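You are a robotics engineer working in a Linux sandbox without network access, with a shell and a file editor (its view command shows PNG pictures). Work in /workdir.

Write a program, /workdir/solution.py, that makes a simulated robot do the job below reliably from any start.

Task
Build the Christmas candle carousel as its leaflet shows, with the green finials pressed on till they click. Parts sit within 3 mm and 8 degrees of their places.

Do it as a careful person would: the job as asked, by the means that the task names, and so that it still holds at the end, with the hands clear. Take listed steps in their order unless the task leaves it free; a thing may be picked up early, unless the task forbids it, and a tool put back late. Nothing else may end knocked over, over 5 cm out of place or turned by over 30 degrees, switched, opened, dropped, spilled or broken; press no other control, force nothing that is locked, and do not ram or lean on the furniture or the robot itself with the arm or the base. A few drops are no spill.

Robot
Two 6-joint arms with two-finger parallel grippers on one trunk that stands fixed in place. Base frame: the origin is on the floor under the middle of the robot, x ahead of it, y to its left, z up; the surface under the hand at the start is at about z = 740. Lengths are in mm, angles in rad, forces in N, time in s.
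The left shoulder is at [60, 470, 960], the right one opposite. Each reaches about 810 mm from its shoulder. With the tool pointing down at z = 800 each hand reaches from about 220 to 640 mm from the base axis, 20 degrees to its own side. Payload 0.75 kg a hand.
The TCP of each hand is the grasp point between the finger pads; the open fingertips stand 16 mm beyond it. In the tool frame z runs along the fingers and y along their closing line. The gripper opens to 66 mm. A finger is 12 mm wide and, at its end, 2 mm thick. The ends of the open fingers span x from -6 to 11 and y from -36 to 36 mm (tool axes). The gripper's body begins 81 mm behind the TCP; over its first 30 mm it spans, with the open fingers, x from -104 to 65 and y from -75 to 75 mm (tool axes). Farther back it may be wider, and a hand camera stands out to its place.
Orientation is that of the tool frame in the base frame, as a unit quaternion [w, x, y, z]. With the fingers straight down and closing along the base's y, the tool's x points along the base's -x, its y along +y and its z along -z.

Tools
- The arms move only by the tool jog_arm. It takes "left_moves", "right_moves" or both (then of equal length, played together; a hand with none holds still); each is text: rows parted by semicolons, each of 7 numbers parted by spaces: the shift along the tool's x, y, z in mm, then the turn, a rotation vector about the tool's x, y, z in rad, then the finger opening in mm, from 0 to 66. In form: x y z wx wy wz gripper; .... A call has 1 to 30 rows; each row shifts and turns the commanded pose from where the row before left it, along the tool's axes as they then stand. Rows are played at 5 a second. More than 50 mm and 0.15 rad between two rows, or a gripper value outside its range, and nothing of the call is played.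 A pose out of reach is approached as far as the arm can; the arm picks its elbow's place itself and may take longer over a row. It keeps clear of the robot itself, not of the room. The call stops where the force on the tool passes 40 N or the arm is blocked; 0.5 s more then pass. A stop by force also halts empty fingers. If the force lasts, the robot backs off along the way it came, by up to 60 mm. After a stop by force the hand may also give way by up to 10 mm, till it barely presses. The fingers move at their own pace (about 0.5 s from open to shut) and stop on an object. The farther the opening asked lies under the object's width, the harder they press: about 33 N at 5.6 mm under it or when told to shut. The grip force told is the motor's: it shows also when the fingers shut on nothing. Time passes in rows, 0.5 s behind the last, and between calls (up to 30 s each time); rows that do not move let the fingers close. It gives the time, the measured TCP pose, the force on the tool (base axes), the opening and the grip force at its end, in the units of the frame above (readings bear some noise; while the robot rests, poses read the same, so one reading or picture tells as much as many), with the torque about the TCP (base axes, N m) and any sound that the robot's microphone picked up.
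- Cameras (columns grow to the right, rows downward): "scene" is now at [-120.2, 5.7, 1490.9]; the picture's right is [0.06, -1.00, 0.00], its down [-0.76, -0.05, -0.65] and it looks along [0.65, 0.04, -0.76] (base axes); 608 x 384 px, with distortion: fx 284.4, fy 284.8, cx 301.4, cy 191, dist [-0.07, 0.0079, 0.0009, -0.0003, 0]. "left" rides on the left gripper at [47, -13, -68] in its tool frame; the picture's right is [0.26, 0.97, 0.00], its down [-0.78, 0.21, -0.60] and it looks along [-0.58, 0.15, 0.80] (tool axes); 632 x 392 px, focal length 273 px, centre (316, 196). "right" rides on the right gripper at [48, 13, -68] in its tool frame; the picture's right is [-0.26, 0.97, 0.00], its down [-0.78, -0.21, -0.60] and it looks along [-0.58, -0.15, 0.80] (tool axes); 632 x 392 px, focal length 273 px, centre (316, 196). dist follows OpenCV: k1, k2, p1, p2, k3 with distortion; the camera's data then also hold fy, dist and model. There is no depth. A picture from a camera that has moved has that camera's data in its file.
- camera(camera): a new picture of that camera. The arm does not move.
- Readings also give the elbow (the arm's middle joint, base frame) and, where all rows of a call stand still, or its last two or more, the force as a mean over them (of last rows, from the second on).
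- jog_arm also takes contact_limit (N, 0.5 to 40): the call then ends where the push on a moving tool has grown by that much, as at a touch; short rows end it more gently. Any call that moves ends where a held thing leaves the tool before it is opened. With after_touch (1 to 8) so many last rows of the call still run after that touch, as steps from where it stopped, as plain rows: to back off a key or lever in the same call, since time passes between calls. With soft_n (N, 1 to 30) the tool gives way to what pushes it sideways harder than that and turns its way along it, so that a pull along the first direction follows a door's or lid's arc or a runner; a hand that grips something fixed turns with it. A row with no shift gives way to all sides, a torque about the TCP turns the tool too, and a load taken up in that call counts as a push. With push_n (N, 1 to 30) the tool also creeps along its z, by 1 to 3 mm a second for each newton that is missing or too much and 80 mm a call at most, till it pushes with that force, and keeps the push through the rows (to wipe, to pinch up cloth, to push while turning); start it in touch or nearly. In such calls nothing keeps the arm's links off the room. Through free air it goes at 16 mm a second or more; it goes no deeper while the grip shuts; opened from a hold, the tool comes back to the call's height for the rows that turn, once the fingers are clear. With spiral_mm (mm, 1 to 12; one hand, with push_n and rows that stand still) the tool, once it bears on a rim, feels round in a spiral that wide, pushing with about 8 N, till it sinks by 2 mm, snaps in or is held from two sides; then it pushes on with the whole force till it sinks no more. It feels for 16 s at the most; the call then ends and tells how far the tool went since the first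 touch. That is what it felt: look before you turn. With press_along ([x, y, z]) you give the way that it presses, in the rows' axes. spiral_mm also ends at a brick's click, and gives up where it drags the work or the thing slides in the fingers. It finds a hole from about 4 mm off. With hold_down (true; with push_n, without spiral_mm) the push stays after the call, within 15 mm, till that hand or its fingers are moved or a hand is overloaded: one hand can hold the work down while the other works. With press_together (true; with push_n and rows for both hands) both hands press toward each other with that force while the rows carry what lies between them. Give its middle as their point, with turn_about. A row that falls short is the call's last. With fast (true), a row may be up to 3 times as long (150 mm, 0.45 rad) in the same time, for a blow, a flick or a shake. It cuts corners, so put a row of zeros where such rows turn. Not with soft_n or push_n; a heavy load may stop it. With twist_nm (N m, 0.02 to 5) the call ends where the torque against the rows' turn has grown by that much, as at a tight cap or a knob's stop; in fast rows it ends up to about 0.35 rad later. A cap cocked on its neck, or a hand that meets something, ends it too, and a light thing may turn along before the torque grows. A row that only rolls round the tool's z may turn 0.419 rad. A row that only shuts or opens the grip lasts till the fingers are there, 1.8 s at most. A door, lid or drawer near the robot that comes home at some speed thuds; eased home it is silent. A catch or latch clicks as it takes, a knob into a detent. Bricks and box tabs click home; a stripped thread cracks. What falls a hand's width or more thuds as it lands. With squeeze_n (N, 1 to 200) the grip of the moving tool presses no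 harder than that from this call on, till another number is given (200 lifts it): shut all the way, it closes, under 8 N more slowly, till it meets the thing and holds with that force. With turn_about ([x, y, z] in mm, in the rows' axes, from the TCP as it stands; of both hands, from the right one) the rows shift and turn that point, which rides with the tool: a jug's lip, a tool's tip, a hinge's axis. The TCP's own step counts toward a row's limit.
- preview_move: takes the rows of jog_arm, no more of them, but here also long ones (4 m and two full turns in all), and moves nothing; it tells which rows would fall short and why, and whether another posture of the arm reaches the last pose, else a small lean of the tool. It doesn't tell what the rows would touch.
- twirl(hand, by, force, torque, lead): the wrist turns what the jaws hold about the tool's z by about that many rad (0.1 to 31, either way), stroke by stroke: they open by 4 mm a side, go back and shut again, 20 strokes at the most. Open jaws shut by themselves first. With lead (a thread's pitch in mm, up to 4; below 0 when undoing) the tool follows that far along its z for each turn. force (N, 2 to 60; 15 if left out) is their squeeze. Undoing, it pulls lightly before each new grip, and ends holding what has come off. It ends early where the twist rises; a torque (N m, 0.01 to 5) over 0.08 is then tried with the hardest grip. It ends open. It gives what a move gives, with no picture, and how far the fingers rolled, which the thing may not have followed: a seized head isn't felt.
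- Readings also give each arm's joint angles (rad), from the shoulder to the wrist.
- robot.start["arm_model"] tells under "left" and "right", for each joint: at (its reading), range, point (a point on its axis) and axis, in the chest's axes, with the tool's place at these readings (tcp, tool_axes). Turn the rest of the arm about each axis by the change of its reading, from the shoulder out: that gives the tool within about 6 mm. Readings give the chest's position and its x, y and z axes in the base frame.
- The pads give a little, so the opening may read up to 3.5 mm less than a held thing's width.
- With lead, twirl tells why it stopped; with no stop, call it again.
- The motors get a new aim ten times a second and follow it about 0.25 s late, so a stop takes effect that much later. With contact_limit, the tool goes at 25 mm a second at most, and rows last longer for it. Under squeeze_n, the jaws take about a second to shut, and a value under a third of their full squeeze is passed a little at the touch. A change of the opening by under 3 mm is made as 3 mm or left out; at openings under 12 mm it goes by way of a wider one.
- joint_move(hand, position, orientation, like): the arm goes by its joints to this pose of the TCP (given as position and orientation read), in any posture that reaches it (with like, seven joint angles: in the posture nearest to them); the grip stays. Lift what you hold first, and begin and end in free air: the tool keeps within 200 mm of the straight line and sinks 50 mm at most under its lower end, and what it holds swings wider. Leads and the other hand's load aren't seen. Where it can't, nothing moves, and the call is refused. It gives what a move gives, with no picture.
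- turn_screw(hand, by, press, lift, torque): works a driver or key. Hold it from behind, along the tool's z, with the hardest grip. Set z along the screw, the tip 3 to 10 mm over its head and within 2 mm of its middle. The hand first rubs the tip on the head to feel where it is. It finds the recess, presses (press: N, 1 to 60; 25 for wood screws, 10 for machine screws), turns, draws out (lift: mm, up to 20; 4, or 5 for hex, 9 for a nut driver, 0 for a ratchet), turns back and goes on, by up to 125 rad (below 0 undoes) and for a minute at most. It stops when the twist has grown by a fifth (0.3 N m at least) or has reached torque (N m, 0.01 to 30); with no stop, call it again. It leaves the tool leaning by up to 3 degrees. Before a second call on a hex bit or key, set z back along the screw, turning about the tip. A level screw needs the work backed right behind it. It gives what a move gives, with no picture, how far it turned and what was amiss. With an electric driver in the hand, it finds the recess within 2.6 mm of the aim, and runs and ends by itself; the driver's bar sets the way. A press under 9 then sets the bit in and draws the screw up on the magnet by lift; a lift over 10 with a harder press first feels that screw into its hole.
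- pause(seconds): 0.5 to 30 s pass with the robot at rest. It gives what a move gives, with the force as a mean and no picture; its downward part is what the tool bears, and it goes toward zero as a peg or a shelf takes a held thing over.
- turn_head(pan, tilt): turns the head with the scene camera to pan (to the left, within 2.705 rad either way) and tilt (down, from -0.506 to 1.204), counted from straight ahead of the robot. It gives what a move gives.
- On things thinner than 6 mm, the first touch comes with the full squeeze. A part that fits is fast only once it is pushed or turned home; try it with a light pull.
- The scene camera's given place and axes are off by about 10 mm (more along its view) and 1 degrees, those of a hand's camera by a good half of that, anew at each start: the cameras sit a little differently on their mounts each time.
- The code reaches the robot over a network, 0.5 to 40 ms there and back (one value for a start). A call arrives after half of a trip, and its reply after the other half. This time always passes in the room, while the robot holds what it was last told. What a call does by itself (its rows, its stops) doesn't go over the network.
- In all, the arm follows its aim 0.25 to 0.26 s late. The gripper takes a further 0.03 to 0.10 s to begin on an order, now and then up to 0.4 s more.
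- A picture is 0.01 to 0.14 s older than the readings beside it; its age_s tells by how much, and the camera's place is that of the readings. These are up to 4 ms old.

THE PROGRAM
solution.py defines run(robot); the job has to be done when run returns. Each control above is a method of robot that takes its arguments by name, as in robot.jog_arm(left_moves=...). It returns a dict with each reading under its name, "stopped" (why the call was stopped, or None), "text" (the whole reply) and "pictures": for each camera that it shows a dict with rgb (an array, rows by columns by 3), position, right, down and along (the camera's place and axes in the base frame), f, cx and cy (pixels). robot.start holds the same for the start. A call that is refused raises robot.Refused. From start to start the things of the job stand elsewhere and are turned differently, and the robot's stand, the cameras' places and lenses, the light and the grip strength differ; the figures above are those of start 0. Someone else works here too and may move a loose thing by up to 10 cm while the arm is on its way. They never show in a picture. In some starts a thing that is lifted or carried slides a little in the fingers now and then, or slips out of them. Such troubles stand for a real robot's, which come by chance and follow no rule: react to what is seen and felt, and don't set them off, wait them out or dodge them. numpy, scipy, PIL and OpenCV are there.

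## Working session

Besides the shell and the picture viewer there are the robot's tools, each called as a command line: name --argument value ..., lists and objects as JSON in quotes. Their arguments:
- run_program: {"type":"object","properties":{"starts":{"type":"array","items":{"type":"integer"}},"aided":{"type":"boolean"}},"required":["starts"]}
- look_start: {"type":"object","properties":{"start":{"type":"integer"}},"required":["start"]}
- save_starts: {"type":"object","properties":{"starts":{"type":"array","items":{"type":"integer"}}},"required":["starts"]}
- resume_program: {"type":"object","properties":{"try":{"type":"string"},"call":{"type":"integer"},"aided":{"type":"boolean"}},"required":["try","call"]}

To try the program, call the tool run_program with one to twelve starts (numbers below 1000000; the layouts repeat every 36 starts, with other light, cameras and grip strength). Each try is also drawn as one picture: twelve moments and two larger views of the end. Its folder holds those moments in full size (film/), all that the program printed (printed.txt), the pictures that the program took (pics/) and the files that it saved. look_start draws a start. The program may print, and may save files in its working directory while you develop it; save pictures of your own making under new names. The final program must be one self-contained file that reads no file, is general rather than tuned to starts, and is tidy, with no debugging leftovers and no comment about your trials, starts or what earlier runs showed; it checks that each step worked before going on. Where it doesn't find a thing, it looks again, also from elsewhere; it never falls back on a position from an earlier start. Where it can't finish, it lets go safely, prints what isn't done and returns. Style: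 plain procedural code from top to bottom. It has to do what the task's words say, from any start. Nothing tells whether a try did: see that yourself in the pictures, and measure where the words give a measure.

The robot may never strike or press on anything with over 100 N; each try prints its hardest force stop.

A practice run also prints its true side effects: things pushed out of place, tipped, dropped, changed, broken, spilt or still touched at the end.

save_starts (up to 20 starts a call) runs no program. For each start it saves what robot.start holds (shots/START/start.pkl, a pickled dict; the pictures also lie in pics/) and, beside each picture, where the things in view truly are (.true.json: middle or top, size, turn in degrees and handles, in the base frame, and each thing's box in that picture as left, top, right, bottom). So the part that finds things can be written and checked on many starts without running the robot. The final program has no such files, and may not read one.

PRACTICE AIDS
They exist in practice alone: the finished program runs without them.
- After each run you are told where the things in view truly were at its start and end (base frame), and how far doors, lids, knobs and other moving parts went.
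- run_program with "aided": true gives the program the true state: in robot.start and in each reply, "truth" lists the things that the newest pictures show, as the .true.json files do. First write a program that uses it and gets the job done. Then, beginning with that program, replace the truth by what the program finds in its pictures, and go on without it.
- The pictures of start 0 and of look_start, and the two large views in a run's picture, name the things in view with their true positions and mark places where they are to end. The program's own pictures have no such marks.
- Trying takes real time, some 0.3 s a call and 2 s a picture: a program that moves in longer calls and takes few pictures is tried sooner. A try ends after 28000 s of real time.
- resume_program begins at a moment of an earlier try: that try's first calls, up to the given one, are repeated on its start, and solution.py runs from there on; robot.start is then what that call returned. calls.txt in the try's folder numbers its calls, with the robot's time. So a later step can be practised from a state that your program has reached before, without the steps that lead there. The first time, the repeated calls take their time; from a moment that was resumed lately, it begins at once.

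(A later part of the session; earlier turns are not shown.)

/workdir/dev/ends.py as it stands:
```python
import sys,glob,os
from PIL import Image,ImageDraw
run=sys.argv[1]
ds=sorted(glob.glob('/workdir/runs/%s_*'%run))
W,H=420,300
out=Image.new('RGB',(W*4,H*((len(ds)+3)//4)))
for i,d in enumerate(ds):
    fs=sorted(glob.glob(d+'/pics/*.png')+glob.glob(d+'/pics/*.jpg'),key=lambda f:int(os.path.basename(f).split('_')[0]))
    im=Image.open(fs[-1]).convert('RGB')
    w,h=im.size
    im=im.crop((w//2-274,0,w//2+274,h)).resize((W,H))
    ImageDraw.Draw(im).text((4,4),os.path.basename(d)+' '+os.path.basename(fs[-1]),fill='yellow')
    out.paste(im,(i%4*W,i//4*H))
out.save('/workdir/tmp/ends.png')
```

View /workdir/tmp/ends.png

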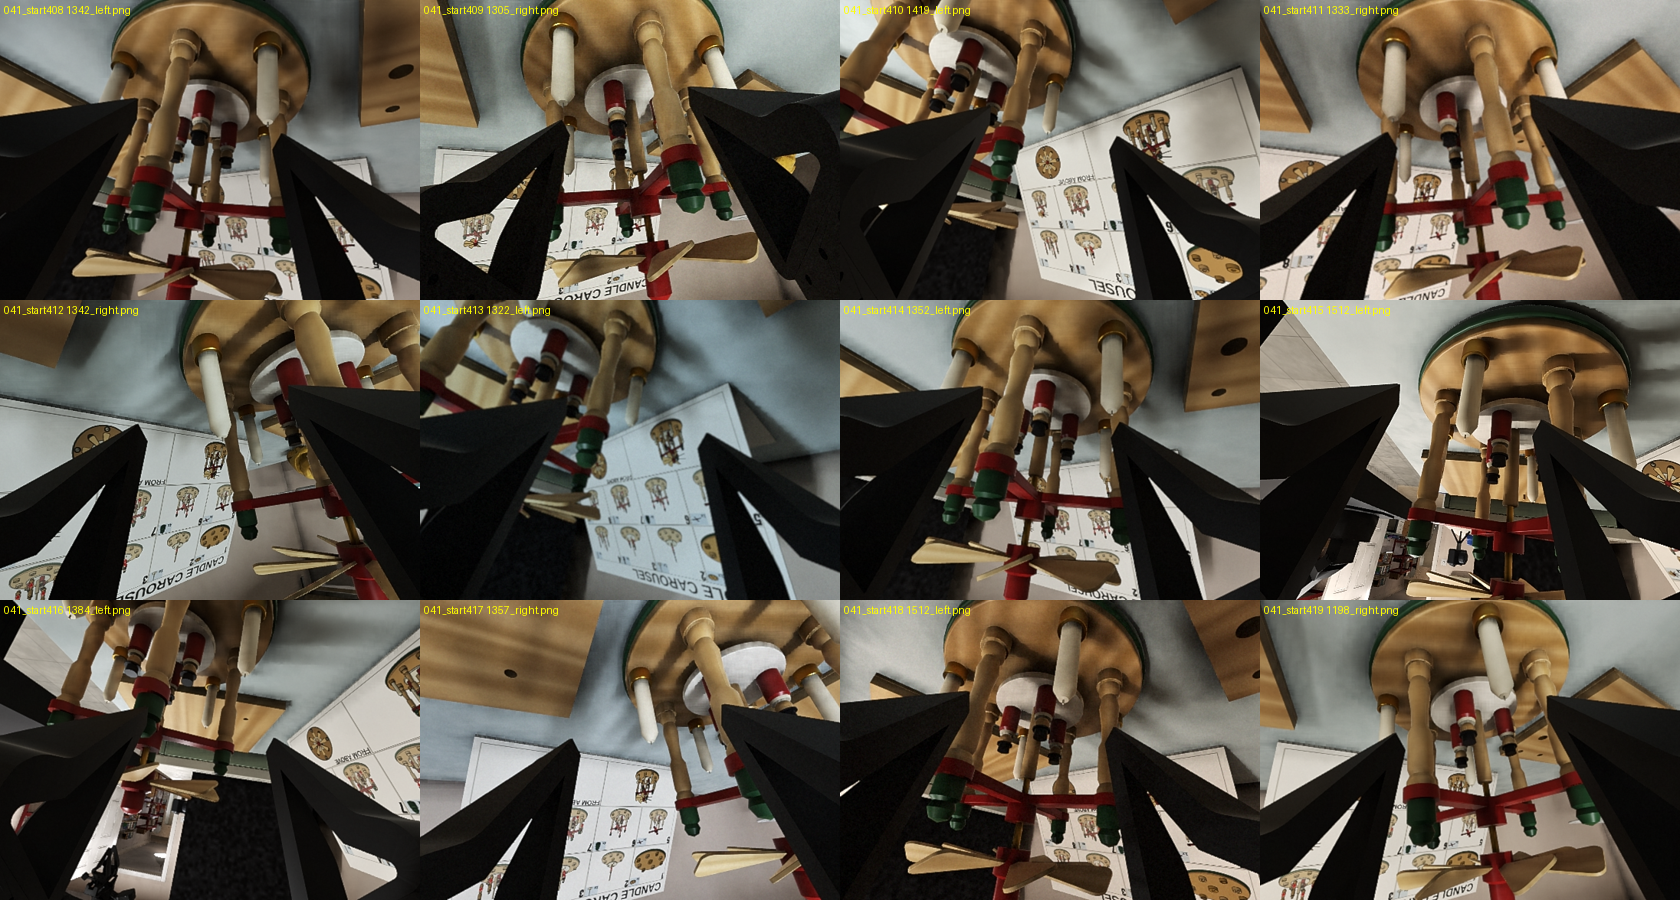

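run_program --starts '[420,421,422,423,424,425,426,427,428,429,430,431]'

```text
start 420: the program ran to its end; ended at 1588 s after 1364 calls; force stops 0; side effects: none; picture: runs/042_start420/film.png
truly, at the start (base frame, mm): turned pillar middle [539.0, 383.0, 811.0], turned -92.0 degrees; carousel candle middle [485.0, 384.0, 782.0], turned -92.0 degrees; turned pillar middle [537.0, 329.0, 811.0], turned -92.0 degrees; carousel candle middle [483.0, 330.0, 782.0], turned -92.0 degrees; turned pillar middle [536.0, 275.0, 811.0], turned -92.0 degrees; carousel candle middle [482.0, 276.0, 782.0], turned -92.0 degrees; turned pillar middle [534.0, 221.0, 811.0], turned -92.0 degrees; carousel candle middle [480.0, 222.0, 782.0], turned -92.0 degrees; carol singer middle [430.0, 359.0, 783.0], turned -92.0 degrees; carol singer middle [309.0, 234.0, 749.0], turned -103.0 degrees; carol singer middle [443.0, 410.0, 783.0], turned 177.0 degrees; carousel platform middle [556.0, -157.0, 831.0], turned -95.0 degrees; red top cross middle [349.0, -149.0, 769.0], turned -116.0 degrees; wooden rotor middle [474.0, -350.0, 776.0], turned 96.0 degrees; green finial middle [317.0, 342.0, 748.0], turned -2.0 degrees; green finial middle [421.0, 275.0, 766.0], turned -16.0 degrees
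truly, at the end (base frame, mm): turned pillar middle [376.0, 81.0, 826.0], turned -147.0 degrees; carousel candle middle [405.0, 139.0, 796.0], turned -151.0 degrees; turned pillar middle [469.0, 131.0, 826.0], turned -149.0 degrees; carousel candle middle [369.0, 18.0, 796.0], turned -100.0 degrees; turned pillar middle [426.0, -10.0, 826.0], turned -107.0 degrees; carousel candle middle [525.0, 103.0, 796.0], turned 111.0 degrees; turned pillar middle [517.0, 39.0, 826.0], turned 158.0 degrees; carousel candle middle [489.0, -18.0, 796.0], turned 16.0 degrees; carol singer middle [443.0, 30.0, 805.0], turned -134.0 degrees; carol singer middle [421.0, 79.0, 805.0], turned 43.0 degrees; carol singer middle [476.0, 73.0, 805.0], turned 21.0 degrees; carousel platform middle [447.0, 61.0, 846.0], turned -127.0 degrees; red top cross middle [447.0, 60.0, 884.0], turned -62.0 degrees; wooden rotor middle [447.0, 61.0, 933.0], turned -111.0 degrees; green finial middle [376.0, 81.0, 894.0], turned 126.0 degrees; green finial middle [426.0, -10.0, 894.0], turned 177.0 degrees

start 421: the program ran to its end; ended at 1658 s after 1364 calls; force stops 0; side effects: none; picture: runs/042_start421/film.png
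truly, at the start (base frame, mm): turned pillar middle [636.0, 386.0, 811.0], turned -90.0 degrees; carousel candle middle [582.0, 386.0, 782.0], turned -90.0 degrees; turned pillar middle [636.0, 332.0, 811.0], turned -90.0 degrees; carousel candle middle [582.0, 332.0, 782.0], turned -90.0 degrees; turned pillar middle [636.0, 278.0, 811.0], turned -90.0 degrees; carousel candle middle [582.0, 278.0, 782.0], turned -90.0 degrees; turned pillar middle [636.0, 224.0, 811.0], turned -90.0 degrees; carousel candle middle [582.0, 224.0, 782.0], turned -90.0 degrees; carol singer middle [513.0, 296.0, 783.0], turned 141.0 degrees; carol singer middle [592.0, 446.0, 749.0], turned -2.0 degrees; carol singer middle [475.0, 168.0, 749.0], turned -169.0 degrees; carousel platform middle [646.0, -134.0, 831.0], turned -81.0 degrees; red top cross middle [482.0, -181.0, 769.0], turned -81.0 degrees; wooden rotor middle [634.0, -275.0, 776.0], turned -81.0 degrees; green finial middle [513.0, 430.0, 748.0], turned 54.0 degrees; green finial middle [482.0, 242.0, 766.0], turned -26.0 degrees
truly, at the end (base frame, mm): turned pillar middle [484.0, 77.0, 826.0], turned -127.0 degrees; carousel candle middle [590.0, -30.0, 796.0], turned -58.0 degrees; turned pillar middle [579.0, 120.0, 826.0], turned -139.0 degrees; carousel candle middle [516.0, 132.0, 796.0], turned -131.0 degrees; turned pillar middle [527.0, -18.0, 826.0], turned -124.0 degrees; carousel candle middle [471.0, 14.0, 796.0], turned -71.0 degrees; turned pillar middle [621.0, 25.0, 826.0], turned -177.0 degrees; carousel candle middle [634.0, 88.0, 796.0], turned 167.0 degrees; carol singer middle [550.0, 20.0, 805.0], turned 85.0 degrees; carol singer middle [527.0, 68.0, 805.0], turned -61.0 degrees;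 carol singer middle [580.0, 64.0, 805.0], turned -109.0 degrees; carousel platform middle [553.0, 51.0, 846.0], turned -4.0 degrees; red top cross middle [553.0, 51.0, 884.0], turned 24.0 degrees; wooden rotor middle [553.0, 51.0, 933.0], turned 10.0 degrees; green finial middle [484.0, 77.0, 894.0], turned 178.0 degrees; green finial middle [527.0, -18.0, 894.0], turned 160.0 degrees

start 422: the program ran to its end; ended at 1642 s after 1371 calls; force stops 0; side effects: none; picture: runs/042_start422/film.png
truly, at the start (base frame, mm): turned pillar middle [486.0, 336.0, 811.0], turned -90.0 degrees; carousel candle middle [432.0, 336.0, 782.0], turned -90.0 degrees; turned pillar middle [486.0, 282.0, 811.0], turned -90.0 degrees; carousel candle middle [432.0, 282.0, 782.0], turned -90.0 degrees; turned pillar middle [486.0, 228.0, 811.0], turned -90.0 degrees; carousel candle middle [432.0, 228.0, 782.0], turned -90.0 degrees; turned pillar middle [486.0, 174.0, 811.0], turned -90.0 degrees; carousel candle middle [432.0, 174.0, 782.0], turned -90.0 degrees; carol singer middle [360.0, 116.0, 749.0], turned 165.0 degrees; carol singer middle [391.0, 328.0, 783.0], turned 55.0 degrees; carol singer middle [363.0, 178.0, 783.0], turned 145.0 degrees; carousel platform middle [494.0, -210.0, 831.0], turned -91.0 degrees; red top cross middle [324.0, -227.0, 769.0], turned -91.0 degrees; wooden rotor middle [458.0, -347.0, 776.0], turned -91.0 degrees; green finial middle [265.0, 353.0, 748.0], turned 126.0 degrees; green finial middle [460.0, 132.0, 748.0], turned -127.0 degrees
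truly, at the end (base frame, mm): turned pillar middle [335.0, 7.0, 826.0], turned -132.0 degrees; carousel candle middle [365.0, 63.0, 796.0], turned -90.0 degrees; turned pillar middle [428.0, 55.0, 826.0], turned -152.0 degrees; carousel candle middle [327.0, -57.0, 796.0], turned -2.0 degrees; turned pillar middle [384.0, -85.0, 826.0], turned -121.0 degrees; carousel candle middle [485.0, 26.0, 796.0], turned 96.0 degrees; turned pillar middle [476.0, -37.0, 826.0], turned 165.0 degrees; carol singer middle [393.0, 13.0, 805.0], turned -150.0 degrees; carol singer middle [387.0, -41.0, 805.0], turned -5.0 degrees; carol singer middle [437.0, -18.0, 805.0], turned -36.0 degrees; carousel platform middle [406.0, -16.0, 846.0], turned -36.0 degrees; red top cross middle [406.0, -15.0, 884.0], turned -152.0 degrees; wooden rotor middle [406.0, -15.0, 933.0], turned -20.0 degrees; green finial middle [335.0, 7.0, 894.0], turned 115.0 degrees; green finial middle [476.0, -37.0, 894.0], turned 109.0 degrees; green finial middle [384.0, -85.0, 894.0], turned 151.0 degrees

start 423: the program ran to its end; ended at 1630 s after 1339 calls; force stops 1, the hardest at 42 N; side effects: none; picture: runs/042_start423/film.png
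truly, at the start (base frame, mm): turned pillar middle [486.0, 336.0, 811.0], turned -90.0 degrees; carousel candle middle [432.0, 336.0, 782.0], turned -90.0 degrees; turned pillar middle [486.0, 282.0, 811.0], turned -90.0 degrees; carousel candle middle [432.0, 282.0, 782.0], turned -90.0 degrees; turned pillar middle [486.0, 228.0, 811.0], turned -90.0 degrees; carousel candle middle [432.0, 228.0, 782.0], turned -90.0 degrees; turned pillar middle [486.0, 174.0, 811.0], turned -90.0 degrees; carousel candle middle [432.0, 174.0, 782.0], turned -90.0 degrees; carol singer middle [467.0, 401.0, 749.0], turned -175.0 degrees; carol singer middle [322.0, 213.0, 783.0], turned 65.0 degrees; carol singer middle [402.0, 404.0, 749.0], turned 176.0 degrees; carousel platform middle [489.0, -208.0, 831.0], turned -90.0 degrees; red top cross middle [295.0, -240.0, 769.0], turned 95.0 degrees; wooden rotor middle [455.0, -346.0, 776.0], turned -90.0 degrees; green finial middle [273.0, 373.0, 748.0], turned 53.0 degrees; green finial middle [324.0, 282.0, 770.0], turned -90.0 degrees
truly, at the end (base frame, mm): turned pillar middle [467.0, -12.0, 827.0], turned -66.0 degrees; carousel candle middle [356.0, 89.0, 796.0], turned -166.0 degrees; turned pillar middle [327.0, 33.0, 827.0], turned -154.0 degrees; carousel candle middle [318.0, -30.0, 796.0], turned -92.0 degrees; turned pillar middle [419.0, 80.0, 826.0], turned -152.0 degrees; carousel candle middle [476.0, 51.0, 796.0], turned 134.0 degrees; turned pillar middle [374.0, -60.0, 826.0], turned -118.0 degrees; carousel candle middle [438.0, -68.0, 796.0], turned 35.0 degrees; carol singer middle [383.0, 38.0, 805.0], turned -81.0 degrees; carol singer middle [428.0, 9.0, 805.0], turned -134.0 degrees; carol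 singer middle [381.0, -16.0, 805.0], turned 119.0 degrees; carousel platform middle [397.0, 11.0, 846.0], turned -32.0 degrees; red top cross middle [397.0, 11.0, 884.0], turned 27.0 degrees; wooden rotor middle [397.0, 11.0, 933.0], turned -17.0 degrees; green finial middle [327.0, 33.0, 894.0], turned 101.0 degrees; green finial middle [467.0, -12.0, 894.0], turned 179.0 degrees

start 424: the program ran to its end; ended at 1735 s after 1491 calls; force stops 0; side effects: none; picture: runs/042_start424/film.png
truly, at the start (base frame, mm): turned pillar middle [486.0, 336.0, 811.0], turned -90.0 degrees; carousel candle middle [432.0, 336.0, 782.0], turned -90.0 degrees; turned pillar middle [486.0, 282.0, 811.0], turned -90.0 degrees; carousel candle middle [432.0, 282.0, 782.0], turned -90.0 degrees; turned pillar middle [486.0, 228.0, 811.0], turned -90.0 degrees; carousel candle middle [432.0, 228.0, 782.0], turned -90.0 degrees; turned pillar middle [486.0, 174.0, 811.0], turned -90.0 degrees; carousel candle middle [432.0, 174.0, 782.0], turned -90.0 degrees; carol singer middle [378.0, 309.0, 783.0], turned -90.0 degrees; carol singer middle [378.0, 255.0, 783.0], turned -90.0 degrees; carol singer middle [377.0, 219.0, 783.0], turned 93.0 degrees; carousel platform middle [494.0, -199.0, 831.0], turned -85.0 degrees; red top cross middle [287.0, -237.0, 769.0], turned -47.0 degrees; wooden rotor middle [509.0, -371.0, 777.0], turned -137.0 degrees; green finial middle [353.0, 429.0, 748.0], turned 90.0 degrees; green finial middle [400.0, 150.0, 766.0], turned -177.0 degrees
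truly, at the end (base frame, mm): turned pillar middle [328.0, 27.0, 826.0], turned -130.0 degrees; carousel candle middle [357.0, 83.0, 796.0], turned -165.0 degrees; turned pillar middle [420.0, 73.0, 826.0], turned -153.0 degrees; carousel candle middle [318.0, -37.0, 796.0], turned -93.0 degrees; turned pillar middle [374.0, -66.0, 826.0], turned -110.0 degrees; carousel candle middle [476.0, 44.0, 796.0], turned 84.0 degrees; turned pillar middle [467.0, -19.0, 826.0], turned 158.0 degrees; carousel candle middle [437.0, -75.0, 796.0], turned -11.0 degrees; carol singer middle [383.0, 30.0, 805.0], turned 146.0 degrees; carol singer middle [381.0, -23.0, 805.0], turned -143.0 degrees; carol singer middle [428.0, 2.0, 805.0], turned -102.0 degrees; carousel platform middle [397.0, 3.0, 846.0], turned -32.0 degrees; red top cross middle [397.0, 4.0, 884.0], turned 27.0 degrees; wooden rotor middle [398.0, 4.0, 933.0], turned -108.0 degrees; green finial middle [328.0, 27.0, 894.0], turned 129.0 degrees; green finial middle [467.0, -19.0, 894.0], turned 95.0 degrees

start 425: the program ran to its end; ended at 1392 s after 1188 calls; force stops 0; side effects: none; picture: runs/042_start425/film.png
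truly, at the start (base frame, mm): turned pillar middle [586.0, 336.0, 811.0], turned -90.0 degrees; carousel candle middle [532.0, 336.0, 782.0], turned -90.0 degrees; turned pillar middle [586.0, 282.0, 811.0], turned -90.0 degrees; carousel candle middle [532.0, 282.0, 782.0], turned -90.0 degrees; turned pillar middle [586.0, 228.0, 811.0], turned -90.0 degrees; carousel candle middle [532.0, 228.0, 782.0], turned -90.0 degrees; turned pillar middle [586.0, 174.0, 811.0], turned -90.0 degrees; carousel candle middle [532.0, 174.0, 782.0], turned -90.0 degrees; carol singer middle [479.0, 160.0, 783.0], turned -35.0 degrees; carol singer middle [474.0, 265.0, 783.0], turned 81.0 degrees; carol singer middle [623.0, 358.0, 765.0], turned -37.0 degrees; carousel platform middle [603.0, -212.0, 831.0], turned -88.0 degrees; red top cross middle [434.0, -237.0, 769.0], turned -88.0 degrees; wooden rotor middle [573.0, -351.0, 776.0], turned -88.0 degrees; green finial middle [363.0, 351.0, 748.0], turned 146.0 degrees; green finial middle [370.0, 288.0, 748.0], turned -156.0 degrees
truly, at the end (base frame, mm): turned pillar middle [427.0, 33.0, 826.0], turned -130.0 degrees; carousel candle middle [456.0, 90.0, 796.0], turned -92.0 degrees; turned pillar middle [520.0, 80.0, 826.0], turned -146.0 degrees; carousel candle middle [417.0, -30.0, 796.0], turned -100.0 degrees; turned pillar middle [474.0, -59.0, 826.0], turned -122.0 degrees; carousel candle middle [576.0, 50.0, 796.0], turned 145.0 degrees; turned pillar middle [567.0, -13.0, 826.0], turned 174.0 degrees; carousel candle middle [537.0, -69.0, 796.0], turned 53.0 degrees; carol singer middle [496.0, -21.0, 805.0], turned -61.0 degrees; carol singer middle [524.0, 25.0, 805.0], turned -67.0 degrees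; carol singer middle [470.0, 26.0, 805.0], turned 17.0 degrees; carousel platform middle [497.0, 10.0, 846.0], turned -121.0 degrees; red top cross middle [497.0, 10.0, 884.0], turned -153.0 degrees; wooden rotor middle [497.0, 10.0, 933.0], turned -16.0 degrees; green finial middle [427.0, 33.0, 894.0], turned -139.0 degrees; green finial middle [520.0, 80.0, 894.0], turned -174.0 degrees

start 426: the program ran to its end; ended at 1413 s after 1204 calls; force stops 0; side effects: none; picture: runs/042_start426/film.png
truly, at the start (base frame, mm): turned pillar middle [536.0, 286.0, 811.0], turned -90.0 degrees; carousel candle middle [482.0, 286.0, 782.0], turned -90.0 degrees; turned pillar middle [536.0, 232.0, 811.0], turned -90.0 degrees; carousel candle middle [482.0, 232.0, 782.0], turned -90.0 degrees; turned pillar middle [536.0, 178.0, 811.0], turned -90.0 degrees; carousel candle middle [482.0, 178.0, 782.0], turned -90.0 degrees; turned pillar middle [536.0, 124.0, 811.0], turned -90.0 degrees; carousel candle middle [482.0, 124.0, 782.0], turned -90.0 degrees; carol singer middle [450.0, 213.0, 783.0], turned -144.0 degrees; carol singer middle [385.0, 145.0, 783.0], turned 66.0 degrees; carol singer middle [361.0, 103.0, 783.0], turned -14.0 degrees; carousel platform middle [530.0, -260.0, 831.0], turned -90.0 degrees; red top cross middle [360.0, -281.0, 769.0], turned -90.0 degrees; wooden rotor middle [496.0, -398.0, 776.0], turned -90.0 degrees; green finial middle [307.0, 316.0, 748.0], turned 160.0 degrees; green finial middle [560.0, 78.0, 748.0], turned -110.0 degrees
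truly, at the end (base frame, mm): turned pillar middle [380.0, -13.0, 827.0], turned -140.0 degrees; carousel candle middle [413.0, 42.0, 796.0], turned -80.0 degrees; turned pillar middle [475.0, 31.0, 826.0], turned -154.0 degrees; carousel candle middle [370.0, -75.0, 796.0], turned -110.0 degrees; turned pillar middle [425.0, -107.0, 826.0], turned -129.0 degrees; carousel candle middle [531.0, -1.0, 796.0], turned 135.0 degrees; turned pillar middle [520.0, -64.0, 827.0], turned 143.0 degrees; carousel candle middle [488.0, -118.0, 796.0], turned -18.0 degrees; carol singer middle [438.0, -11.0, 805.0], turned 93.0 degrees; carol singer middle [433.0, -63.0, 805.0], turned 86.0 degrees; carol singer middle [481.0, -42.0, 805.0], turned 6.0 degrees; carousel platform middle [450.0, -38.0, 846.0], turned -36.0 degrees; red top cross middle [450.0, -38.0, 884.0], turned -155.0 degrees; wooden rotor middle [450.0, -39.0, 933.0], turned -20.0 degrees; green finial middle [380.0, -13.0, 894.0], turned 163.0 degrees; green finial middle [475.0, 31.0, 894.0], turned -4.0 degrees

start 427: the program ran to its end; ended at 1513 s after 1273 calls; force stops 2, the hardest at 43 N; side effects: none; picture: runs/042_start427/film.png
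truly, at the start (base frame, mm): turned pillar middle [536.0, 336.0, 811.0], turned -90.0 degrees; carousel candle middle [482.0, 336.0, 782.0], turned -90.0 degrees; turned pillar middle [536.0, 282.0, 811.0], turned -90.0 degrees; carousel candle middle [482.0, 282.0, 782.0], turned -90.0 degrees; turned pillar middle [536.0, 228.0, 811.0], turned -90.0 degrees; carousel candle middle [482.0, 228.0, 782.0], turned -90.0 degrees; turned pillar middle [536.0, 174.0, 811.0], turned -90.0 degrees; carousel candle middle [482.0, 174.0, 782.0], turned -90.0 degrees; carol singer middle [382.0, 229.0, 783.0], turned 58.0 degrees; carol singer middle [410.0, 308.0, 783.0], turned 20.0 degrees; carol singer middle [566.0, 114.0, 749.0], turned 0.0 degrees; carousel platform middle [541.0, -225.0, 831.0], turned -89.0 degrees; red top cross middle [371.0, -249.0, 769.0], turned -89.0 degrees; wooden rotor middle [413.0, -419.0, 776.0], turned 168.0 degrees; green finial middle [310.0, 334.0, 748.0], turned 132.0 degrees; green finial middle [338.0, 234.0, 748.0], turned -173.0 degrees
truly, at the end (base frame, mm): turned pillar middle [380.0, 36.0, 826.0], turned -144.0 degrees; carousel candle middle [412.0, 92.0, 796.0], turned -146.0 degrees; turned pillar middle [474.0, 80.0, 826.0], turned -148.0 degrees; carousel candle middle [369.0, -26.0, 796.0], turned -94.0 degrees; turned pillar middle [424.0, -58.0, 826.0], turned -121.0 degrees; turned pillar middle [519.0, -13.0, 826.0], turned 129.0 degrees; carousel candle middle [488.0, -69.0, 796.0], turned -5.0 degrees; carol singer middle [481.0, 9.0, 805.0], turned -111.0 degrees; carol singer middle [432.0, -14.0, 805.0], turned -42.0 degrees; carol singer middle [437.0, 40.0, 805.0], turned 9.0 degrees; carousel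 platform middle [450.0, 12.0, 846.0], turned -35.0 degrees; red top cross middle [449.0, 11.0, 884.0], turned -155.0 degrees; wooden rotor middle [450.0, 12.0, 933.0], turned -65.0 degrees; green finial middle [474.0, 80.0, 894.0], turned 45.0 degrees; green finial middle [381.0, 36.0, 894.0], turned -101.0 degrees; green finial middle [518.0, -13.0, 894.0], turned 115.0 degrees

start 428: the program ran to its end; ended at 1412 s after 1177 calls; force stops 0; side effects: none; picture: runs/042_start428/film.png
truly, at the start (base frame, mm): turned pillar middle [542.0, 325.0, 811.0], turned -90.0 degrees; carousel candle middle [488.0, 325.0, 782.0], turned -90.0 degrees; turned pillar middle [542.0, 271.0, 811.0], turned -90.0 degrees; carousel candle middle [488.0, 271.0, 782.0], turned -90.0 degrees; turned pillar middle [542.0, 217.0, 811.0], turned -90.0 degrees; carousel candle middle [488.0, 217.0, 782.0], turned -90.0 degrees; turned pillar middle [542.0, 163.0, 811.0], turned -90.0 degrees; carousel candle middle [488.0, 163.0, 782.0], turned -90.0 degrees; carol singer middle [446.0, 283.0, 783.0], turned 146.0 degrees; carol singer middle [438.0, 392.0, 749.0], turned -7.0 degrees; carol singer middle [406.0, 291.0, 783.0], turned -103.0 degrees; carousel platform middle [541.0, -193.0, 831.0], turned -87.0 degrees; red top cross middle [373.0, -221.0, 769.0], turned -87.0 degrees; wooden rotor middle [433.0, -401.0, 776.0], turned 44.0 degrees; green finial middle [298.0, 333.0, 748.0], turned 92.0 degrees; green finial middle [357.0, 249.0, 766.0], turned -167.0 degrees
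truly, at the end (base frame, mm): turned pillar middle [381.0, 36.0, 826.0], turned -133.0 degrees; carousel candle middle [412.0, 91.0, 796.0], turned -141.0 degrees; turned pillar middle [474.0, 81.0, 826.0], turned -147.0 degrees; carousel candle middle [370.0, -27.0, 796.0], turned -87.0 degrees; turned pillar middle [425.0, -58.0, 826.0], turned -120.0 degrees; carousel candle middle [531.0, 50.0, 796.0], turned 139.0 degrees; turned pillar middle [519.0, -13.0, 826.0], turned 135.0 degrees; carousel candle middle [488.0, -69.0, 796.0], turned 4.0 degrees; carol singer middle [434.0, -14.0, 805.0], turned 117.0 degrees; carol singer middle [435.0, 39.0, 805.0], turned -163.0 degrees; carol singer middle [481.0, 11.0, 805.0], turned 99.0 degrees; carousel platform middle [450.0, 12.0, 846.0], turned -32.0 degrees; red top cross middle [450.0, 12.0, 884.0], turned -155.0 degrees; wooden rotor middle [450.0, 12.0, 933.0], turned 163.0 degrees; green finial middle [474.0, 81.0, 894.0], turned 46.0 degrees; green finial middle [425.0, -58.0, 894.0], turned -160.0 degrees

start 429: the program ran to its end; ended at 1695 s after 1327 calls; force stops 0; side effects: none; picture: runs/042_start429/film.png
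truly, at the start (base frame, mm): turned pillar middle [586.0, 386.0, 811.0], turned -90.0 degrees; carousel candle middle [532.0, 386.0, 782.0], turned -90.0 degrees; turned pillar middle [586.0, 332.0, 811.0], turned -90.0 degrees; carousel candle middle [532.0, 332.0, 782.0], turned -90.0 degrees; turned pillar middle [586.0, 278.0, 811.0], turned -90.0 degrees; carousel candle middle [532.0, 278.0, 782.0], turned -90.0 degrees; turned pillar middle [586.0, 224.0, 811.0], turned -90.0 degrees; carousel candle middle [532.0, 224.0, 782.0], turned -90.0 degrees; carol singer middle [623.0, 208.0, 765.0], turned 142.0 degrees; carol singer middle [438.0, 265.0, 783.0], turned -128.0 degrees; carol singer middle [480.0, 224.0, 783.0], turned -78.0 degrees; carousel platform middle [597.0, -136.0, 831.0], turned -91.0 degrees; red top cross middle [427.0, -154.0, 769.0], turned -91.0 degrees; wooden rotor middle [561.0, -274.0, 776.0], turned -91.0 degrees; green finial middle [411.0, 486.0, 748.0], turned 99.0 degrees; green finial middle [513.0, 184.0, 748.0], turned -82.0 degrees
truly, at the end (base frame, mm): turned pillar middle [428.0, 81.0, 826.0], turned -122.0 degrees; carousel candle middle [456.0, 138.0, 796.0], turned -167.0 degrees; turned pillar middle [520.0, 129.0, 826.0], turned -137.0 degrees; carousel candle middle [419.0, 19.0, 796.0], turned -87.0 degrees; turned pillar middle [476.0, -11.0, 826.0], turned -111.0 degrees; carousel candle middle [576.0, 101.0, 796.0], turned 138.0 degrees; turned pillar middle [568.0, 37.0, 826.0], turned 141.0 degrees; carol singer middle [472.0, 76.0, 805.0], turned 18.0 degrees; carol singer middle [525.0, 74.0, 805.0], turned 60.0 degrees; carol singer middle [497.0, 29.0, 805.0], turned -101.0 degrees; carousel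 platform middle [498.0, 59.0, 846.0], turned -122.0 degrees; red top cross middle [497.0, 59.0, 884.0], turned 27.0 degrees; wooden rotor middle [498.0, 59.0, 933.0], turned 27.0 degrees; green finial middle [428.0, 81.0, 894.0], turned -167.0 degrees; green finial middle [568.0, 37.0, 894.0], turned -145.0 degrees; green finial middle [476.0, -11.0, 894.0], turned 168.0 degrees

start 430: the program ran to its end; ended at 1591 s after 1314 calls; force stops 0; side effects: none; picture: runs/042_start430/film.png
truly, at the start (base frame, mm): turned pillar middle [586.0, 336.0, 811.0], turned -90.0 degrees; carousel candle middle [532.0, 336.0, 782.0], turned -90.0 degrees; turned pillar middle [586.0, 282.0, 811.0], turned -90.0 degrees; carousel candle middle [532.0, 282.0, 782.0], turned -90.0 degrees; turned pillar middle [586.0, 228.0, 811.0], turned -90.0 degrees; carousel candle middle [532.0, 228.0, 782.0], turned -90.0 degrees; turned pillar middle [586.0, 174.0, 811.0], turned -90.0 degrees; carousel candle middle [532.0, 174.0, 782.0], turned -90.0 degrees; carol singer middle [489.0, 285.0, 783.0], turned 108.0 degrees; carol singer middle [479.0, 165.0, 783.0], turned -72.0 degrees; carol singer middle [641.0, 182.0, 749.0], turned -132.0 degrees; carousel platform middle [582.0, -205.0, 831.0], turned -92.0 degrees; red top cross middle [411.0, -220.0, 769.0], turned -92.0 degrees; wooden rotor middle [557.0, -409.0, 776.0], turned 168.0 degrees; green finial middle [367.0, 344.0, 748.0], turned -72.0 degrees; green finial middle [528.0, 377.0, 752.0], turned 58.0 degrees
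truly, at the end (base frame, mm): turned pillar middle [426.0, 31.0, 826.0], turned -123.0 degrees; carousel candle middle [455.0, 89.0, 796.0], turned -180.0 degrees; turned pillar middle [518.0, 79.0, 826.0], turned -144.0 degrees; carousel candle middle [417.0, -32.0, 796.0], turned -100.0 degrees; turned pillar middle [474.0, -61.0, 826.0], turned -135.0 degrees; carousel candle middle [574.0, 51.0, 796.0], turned 138.0 degrees; turned pillar middle [566.0, -12.0, 826.0], turned -118.0 degrees; carousel candle middle [537.0, -69.0, 796.0], turned 55.0 degrees; carol singer middle [524.0, 23.0, 805.0], turned -35.0 degrees; carol singer middle [493.0, -21.0, 805.0], turned -106.0 degrees; carol singer middle [470.0, 28.0, 805.0], turned 104.0 degrees; carousel platform middle [495.0, 10.0, 846.0], turned -125.0 degrees; red top cross middle [496.0, 10.0, 884.0], turned -152.0 degrees; wooden rotor middle [495.0, 10.0, 933.0], turned -110.0 degrees; green finial middle [518.0, 79.0, 894.0], turned -90.0 degrees; green finial middle [426.0, 31.0, 894.0], turned -30.0 degrees

start 431: the program ran to its end; ended at 1534 s after 1271 calls; force stops 0; side effects: none; picture: runs/042_start431/film.png
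truly, at the start (base frame, mm): turned pillar middle [514.0, 382.0, 811.0], turned -93.0 degrees; carousel candle middle [460.0, 386.0, 782.0], turned -93.0 degrees; turned pillar middle [511.0, 329.0, 811.0], turned -93.0 degrees; carousel candle middle [457.0, 332.0, 782.0], turned -93.0 degrees; turned pillar middle [508.0, 275.0, 811.0], turned -93.0 degrees; carousel candle middle [454.0, 278.0, 782.0], turned -93.0 degrees; turned pillar middle [505.0, 221.0, 811.0], turned -93.0 degrees; carousel candle middle [451.0, 224.0, 782.0], turned -93.0 degrees; carol singer middle [296.0, 335.0, 749.0], turned -97.0 degrees; carol singer middle [414.0, 364.0, 783.0], turned -29.0 degrees; carol singer middle [372.0, 349.0, 783.0], turned -93.0 degrees; carousel platform middle [539.0, -149.0, 831.0], turned -88.0 degrees; red top cross middle [332.0, -172.0, 769.0], turned -94.0 degrees; wooden rotor middle [478.0, -347.0, 776.0], turned -1.0 degrees; green finial middle [356.0, 461.0, 748.0], turned 171.0 degrees; green finial middle [580.0, 391.0, 748.0], turned -94.0 degrees
truly, at the end (base frame, mm): turned pillar middle [380.0, 82.0, 826.0], turned -153.0 degrees; carousel candle middle [410.0, 138.0, 796.0], turned -176.0 degrees; turned pillar middle [473.0, 129.0, 826.0], turned -148.0 degrees; carousel candle middle [371.0, 19.0, 796.0], turned -71.0 degrees; turned pillar middle [427.0, -11.0, 826.0], turned -106.0 degrees; carousel candle middle [529.0, 100.0, 796.0], turned 112.0 degrees; turned pillar middle [520.0, 37.0, 826.0], turned 127.0 degrees; carousel candle middle [491.0, -20.0, 796.0], turned -22.0 degrees; carol singer middle [425.0, 78.0, 805.0], turned 177.0 degrees; carol singer middle [478.0, 72.0, 805.0], turned 172.0 degrees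; carol singer middle [446.0, 29.0, 805.0], turned -152.0 degrees; carousel platform middle [450.0, 60.0, 846.0], turned -126.0 degrees; red top cross middle [450.0, 59.0, 884.0], turned 27.0 degrees; wooden rotor middle [450.0, 59.0, 933.0], turned 115.0 degrees; green finial middle [473.0, 129.0, 894.0], turned 42.0 degrees; green finial middle [380.0, 82.0, 894.0], turned -137.0 degrees
```

```bash
cd /workdir; cat runs/042_*/printed.txt | wc -c; python3 dev/ends.py 042; cmp solution.py old/final_040.py && cmp solution.py runs/042_start431/solution.py && echo same; awk 'NF>4{print FILENAME,$0}' runs/04[012]_*/calls.txt | cut -c1-200 | head -30; cat runs/042_start424/pics/$(ls runs/042_start424/pics | grep json | sort -n | tail -1) | head -c 600
```

```text
0
same
{"position": [369.4, 190.5, 954.1], "right": [0.7633, 0.6399, -0.0886], "down": [0.3402, -0.2815, 0.8973], "along": [0.5492, -0.7151, -0.4325], "f": 273.4, "cx": 316.0, "cy": 196.0, "age_s": 0.086}
```

View /workdir/tmp/ends.png

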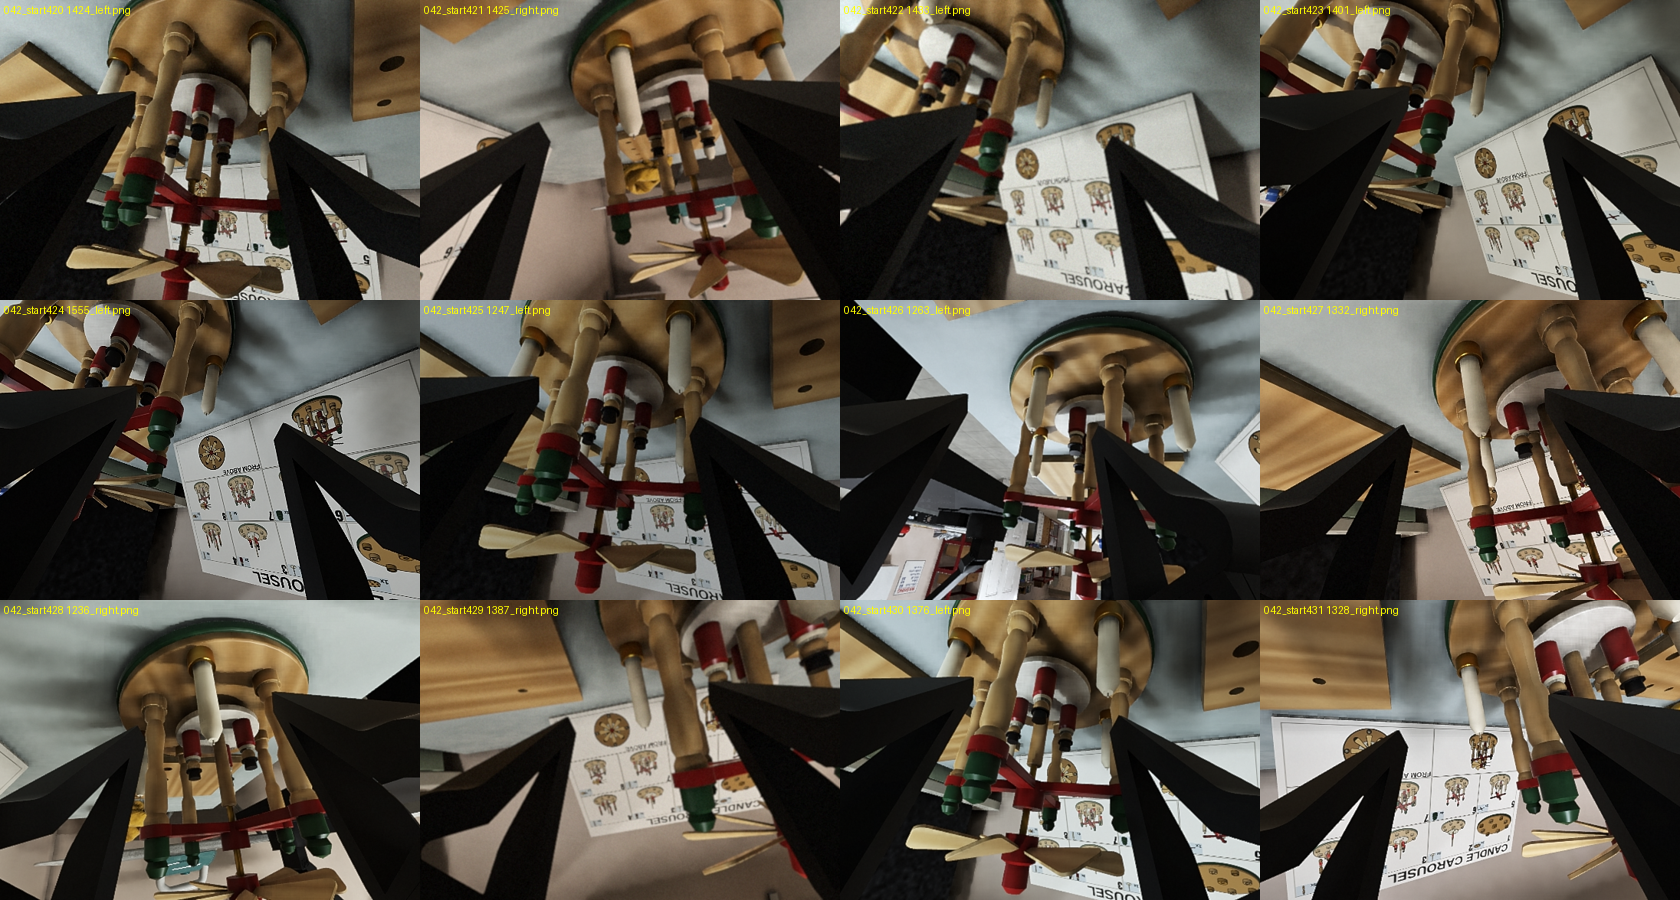

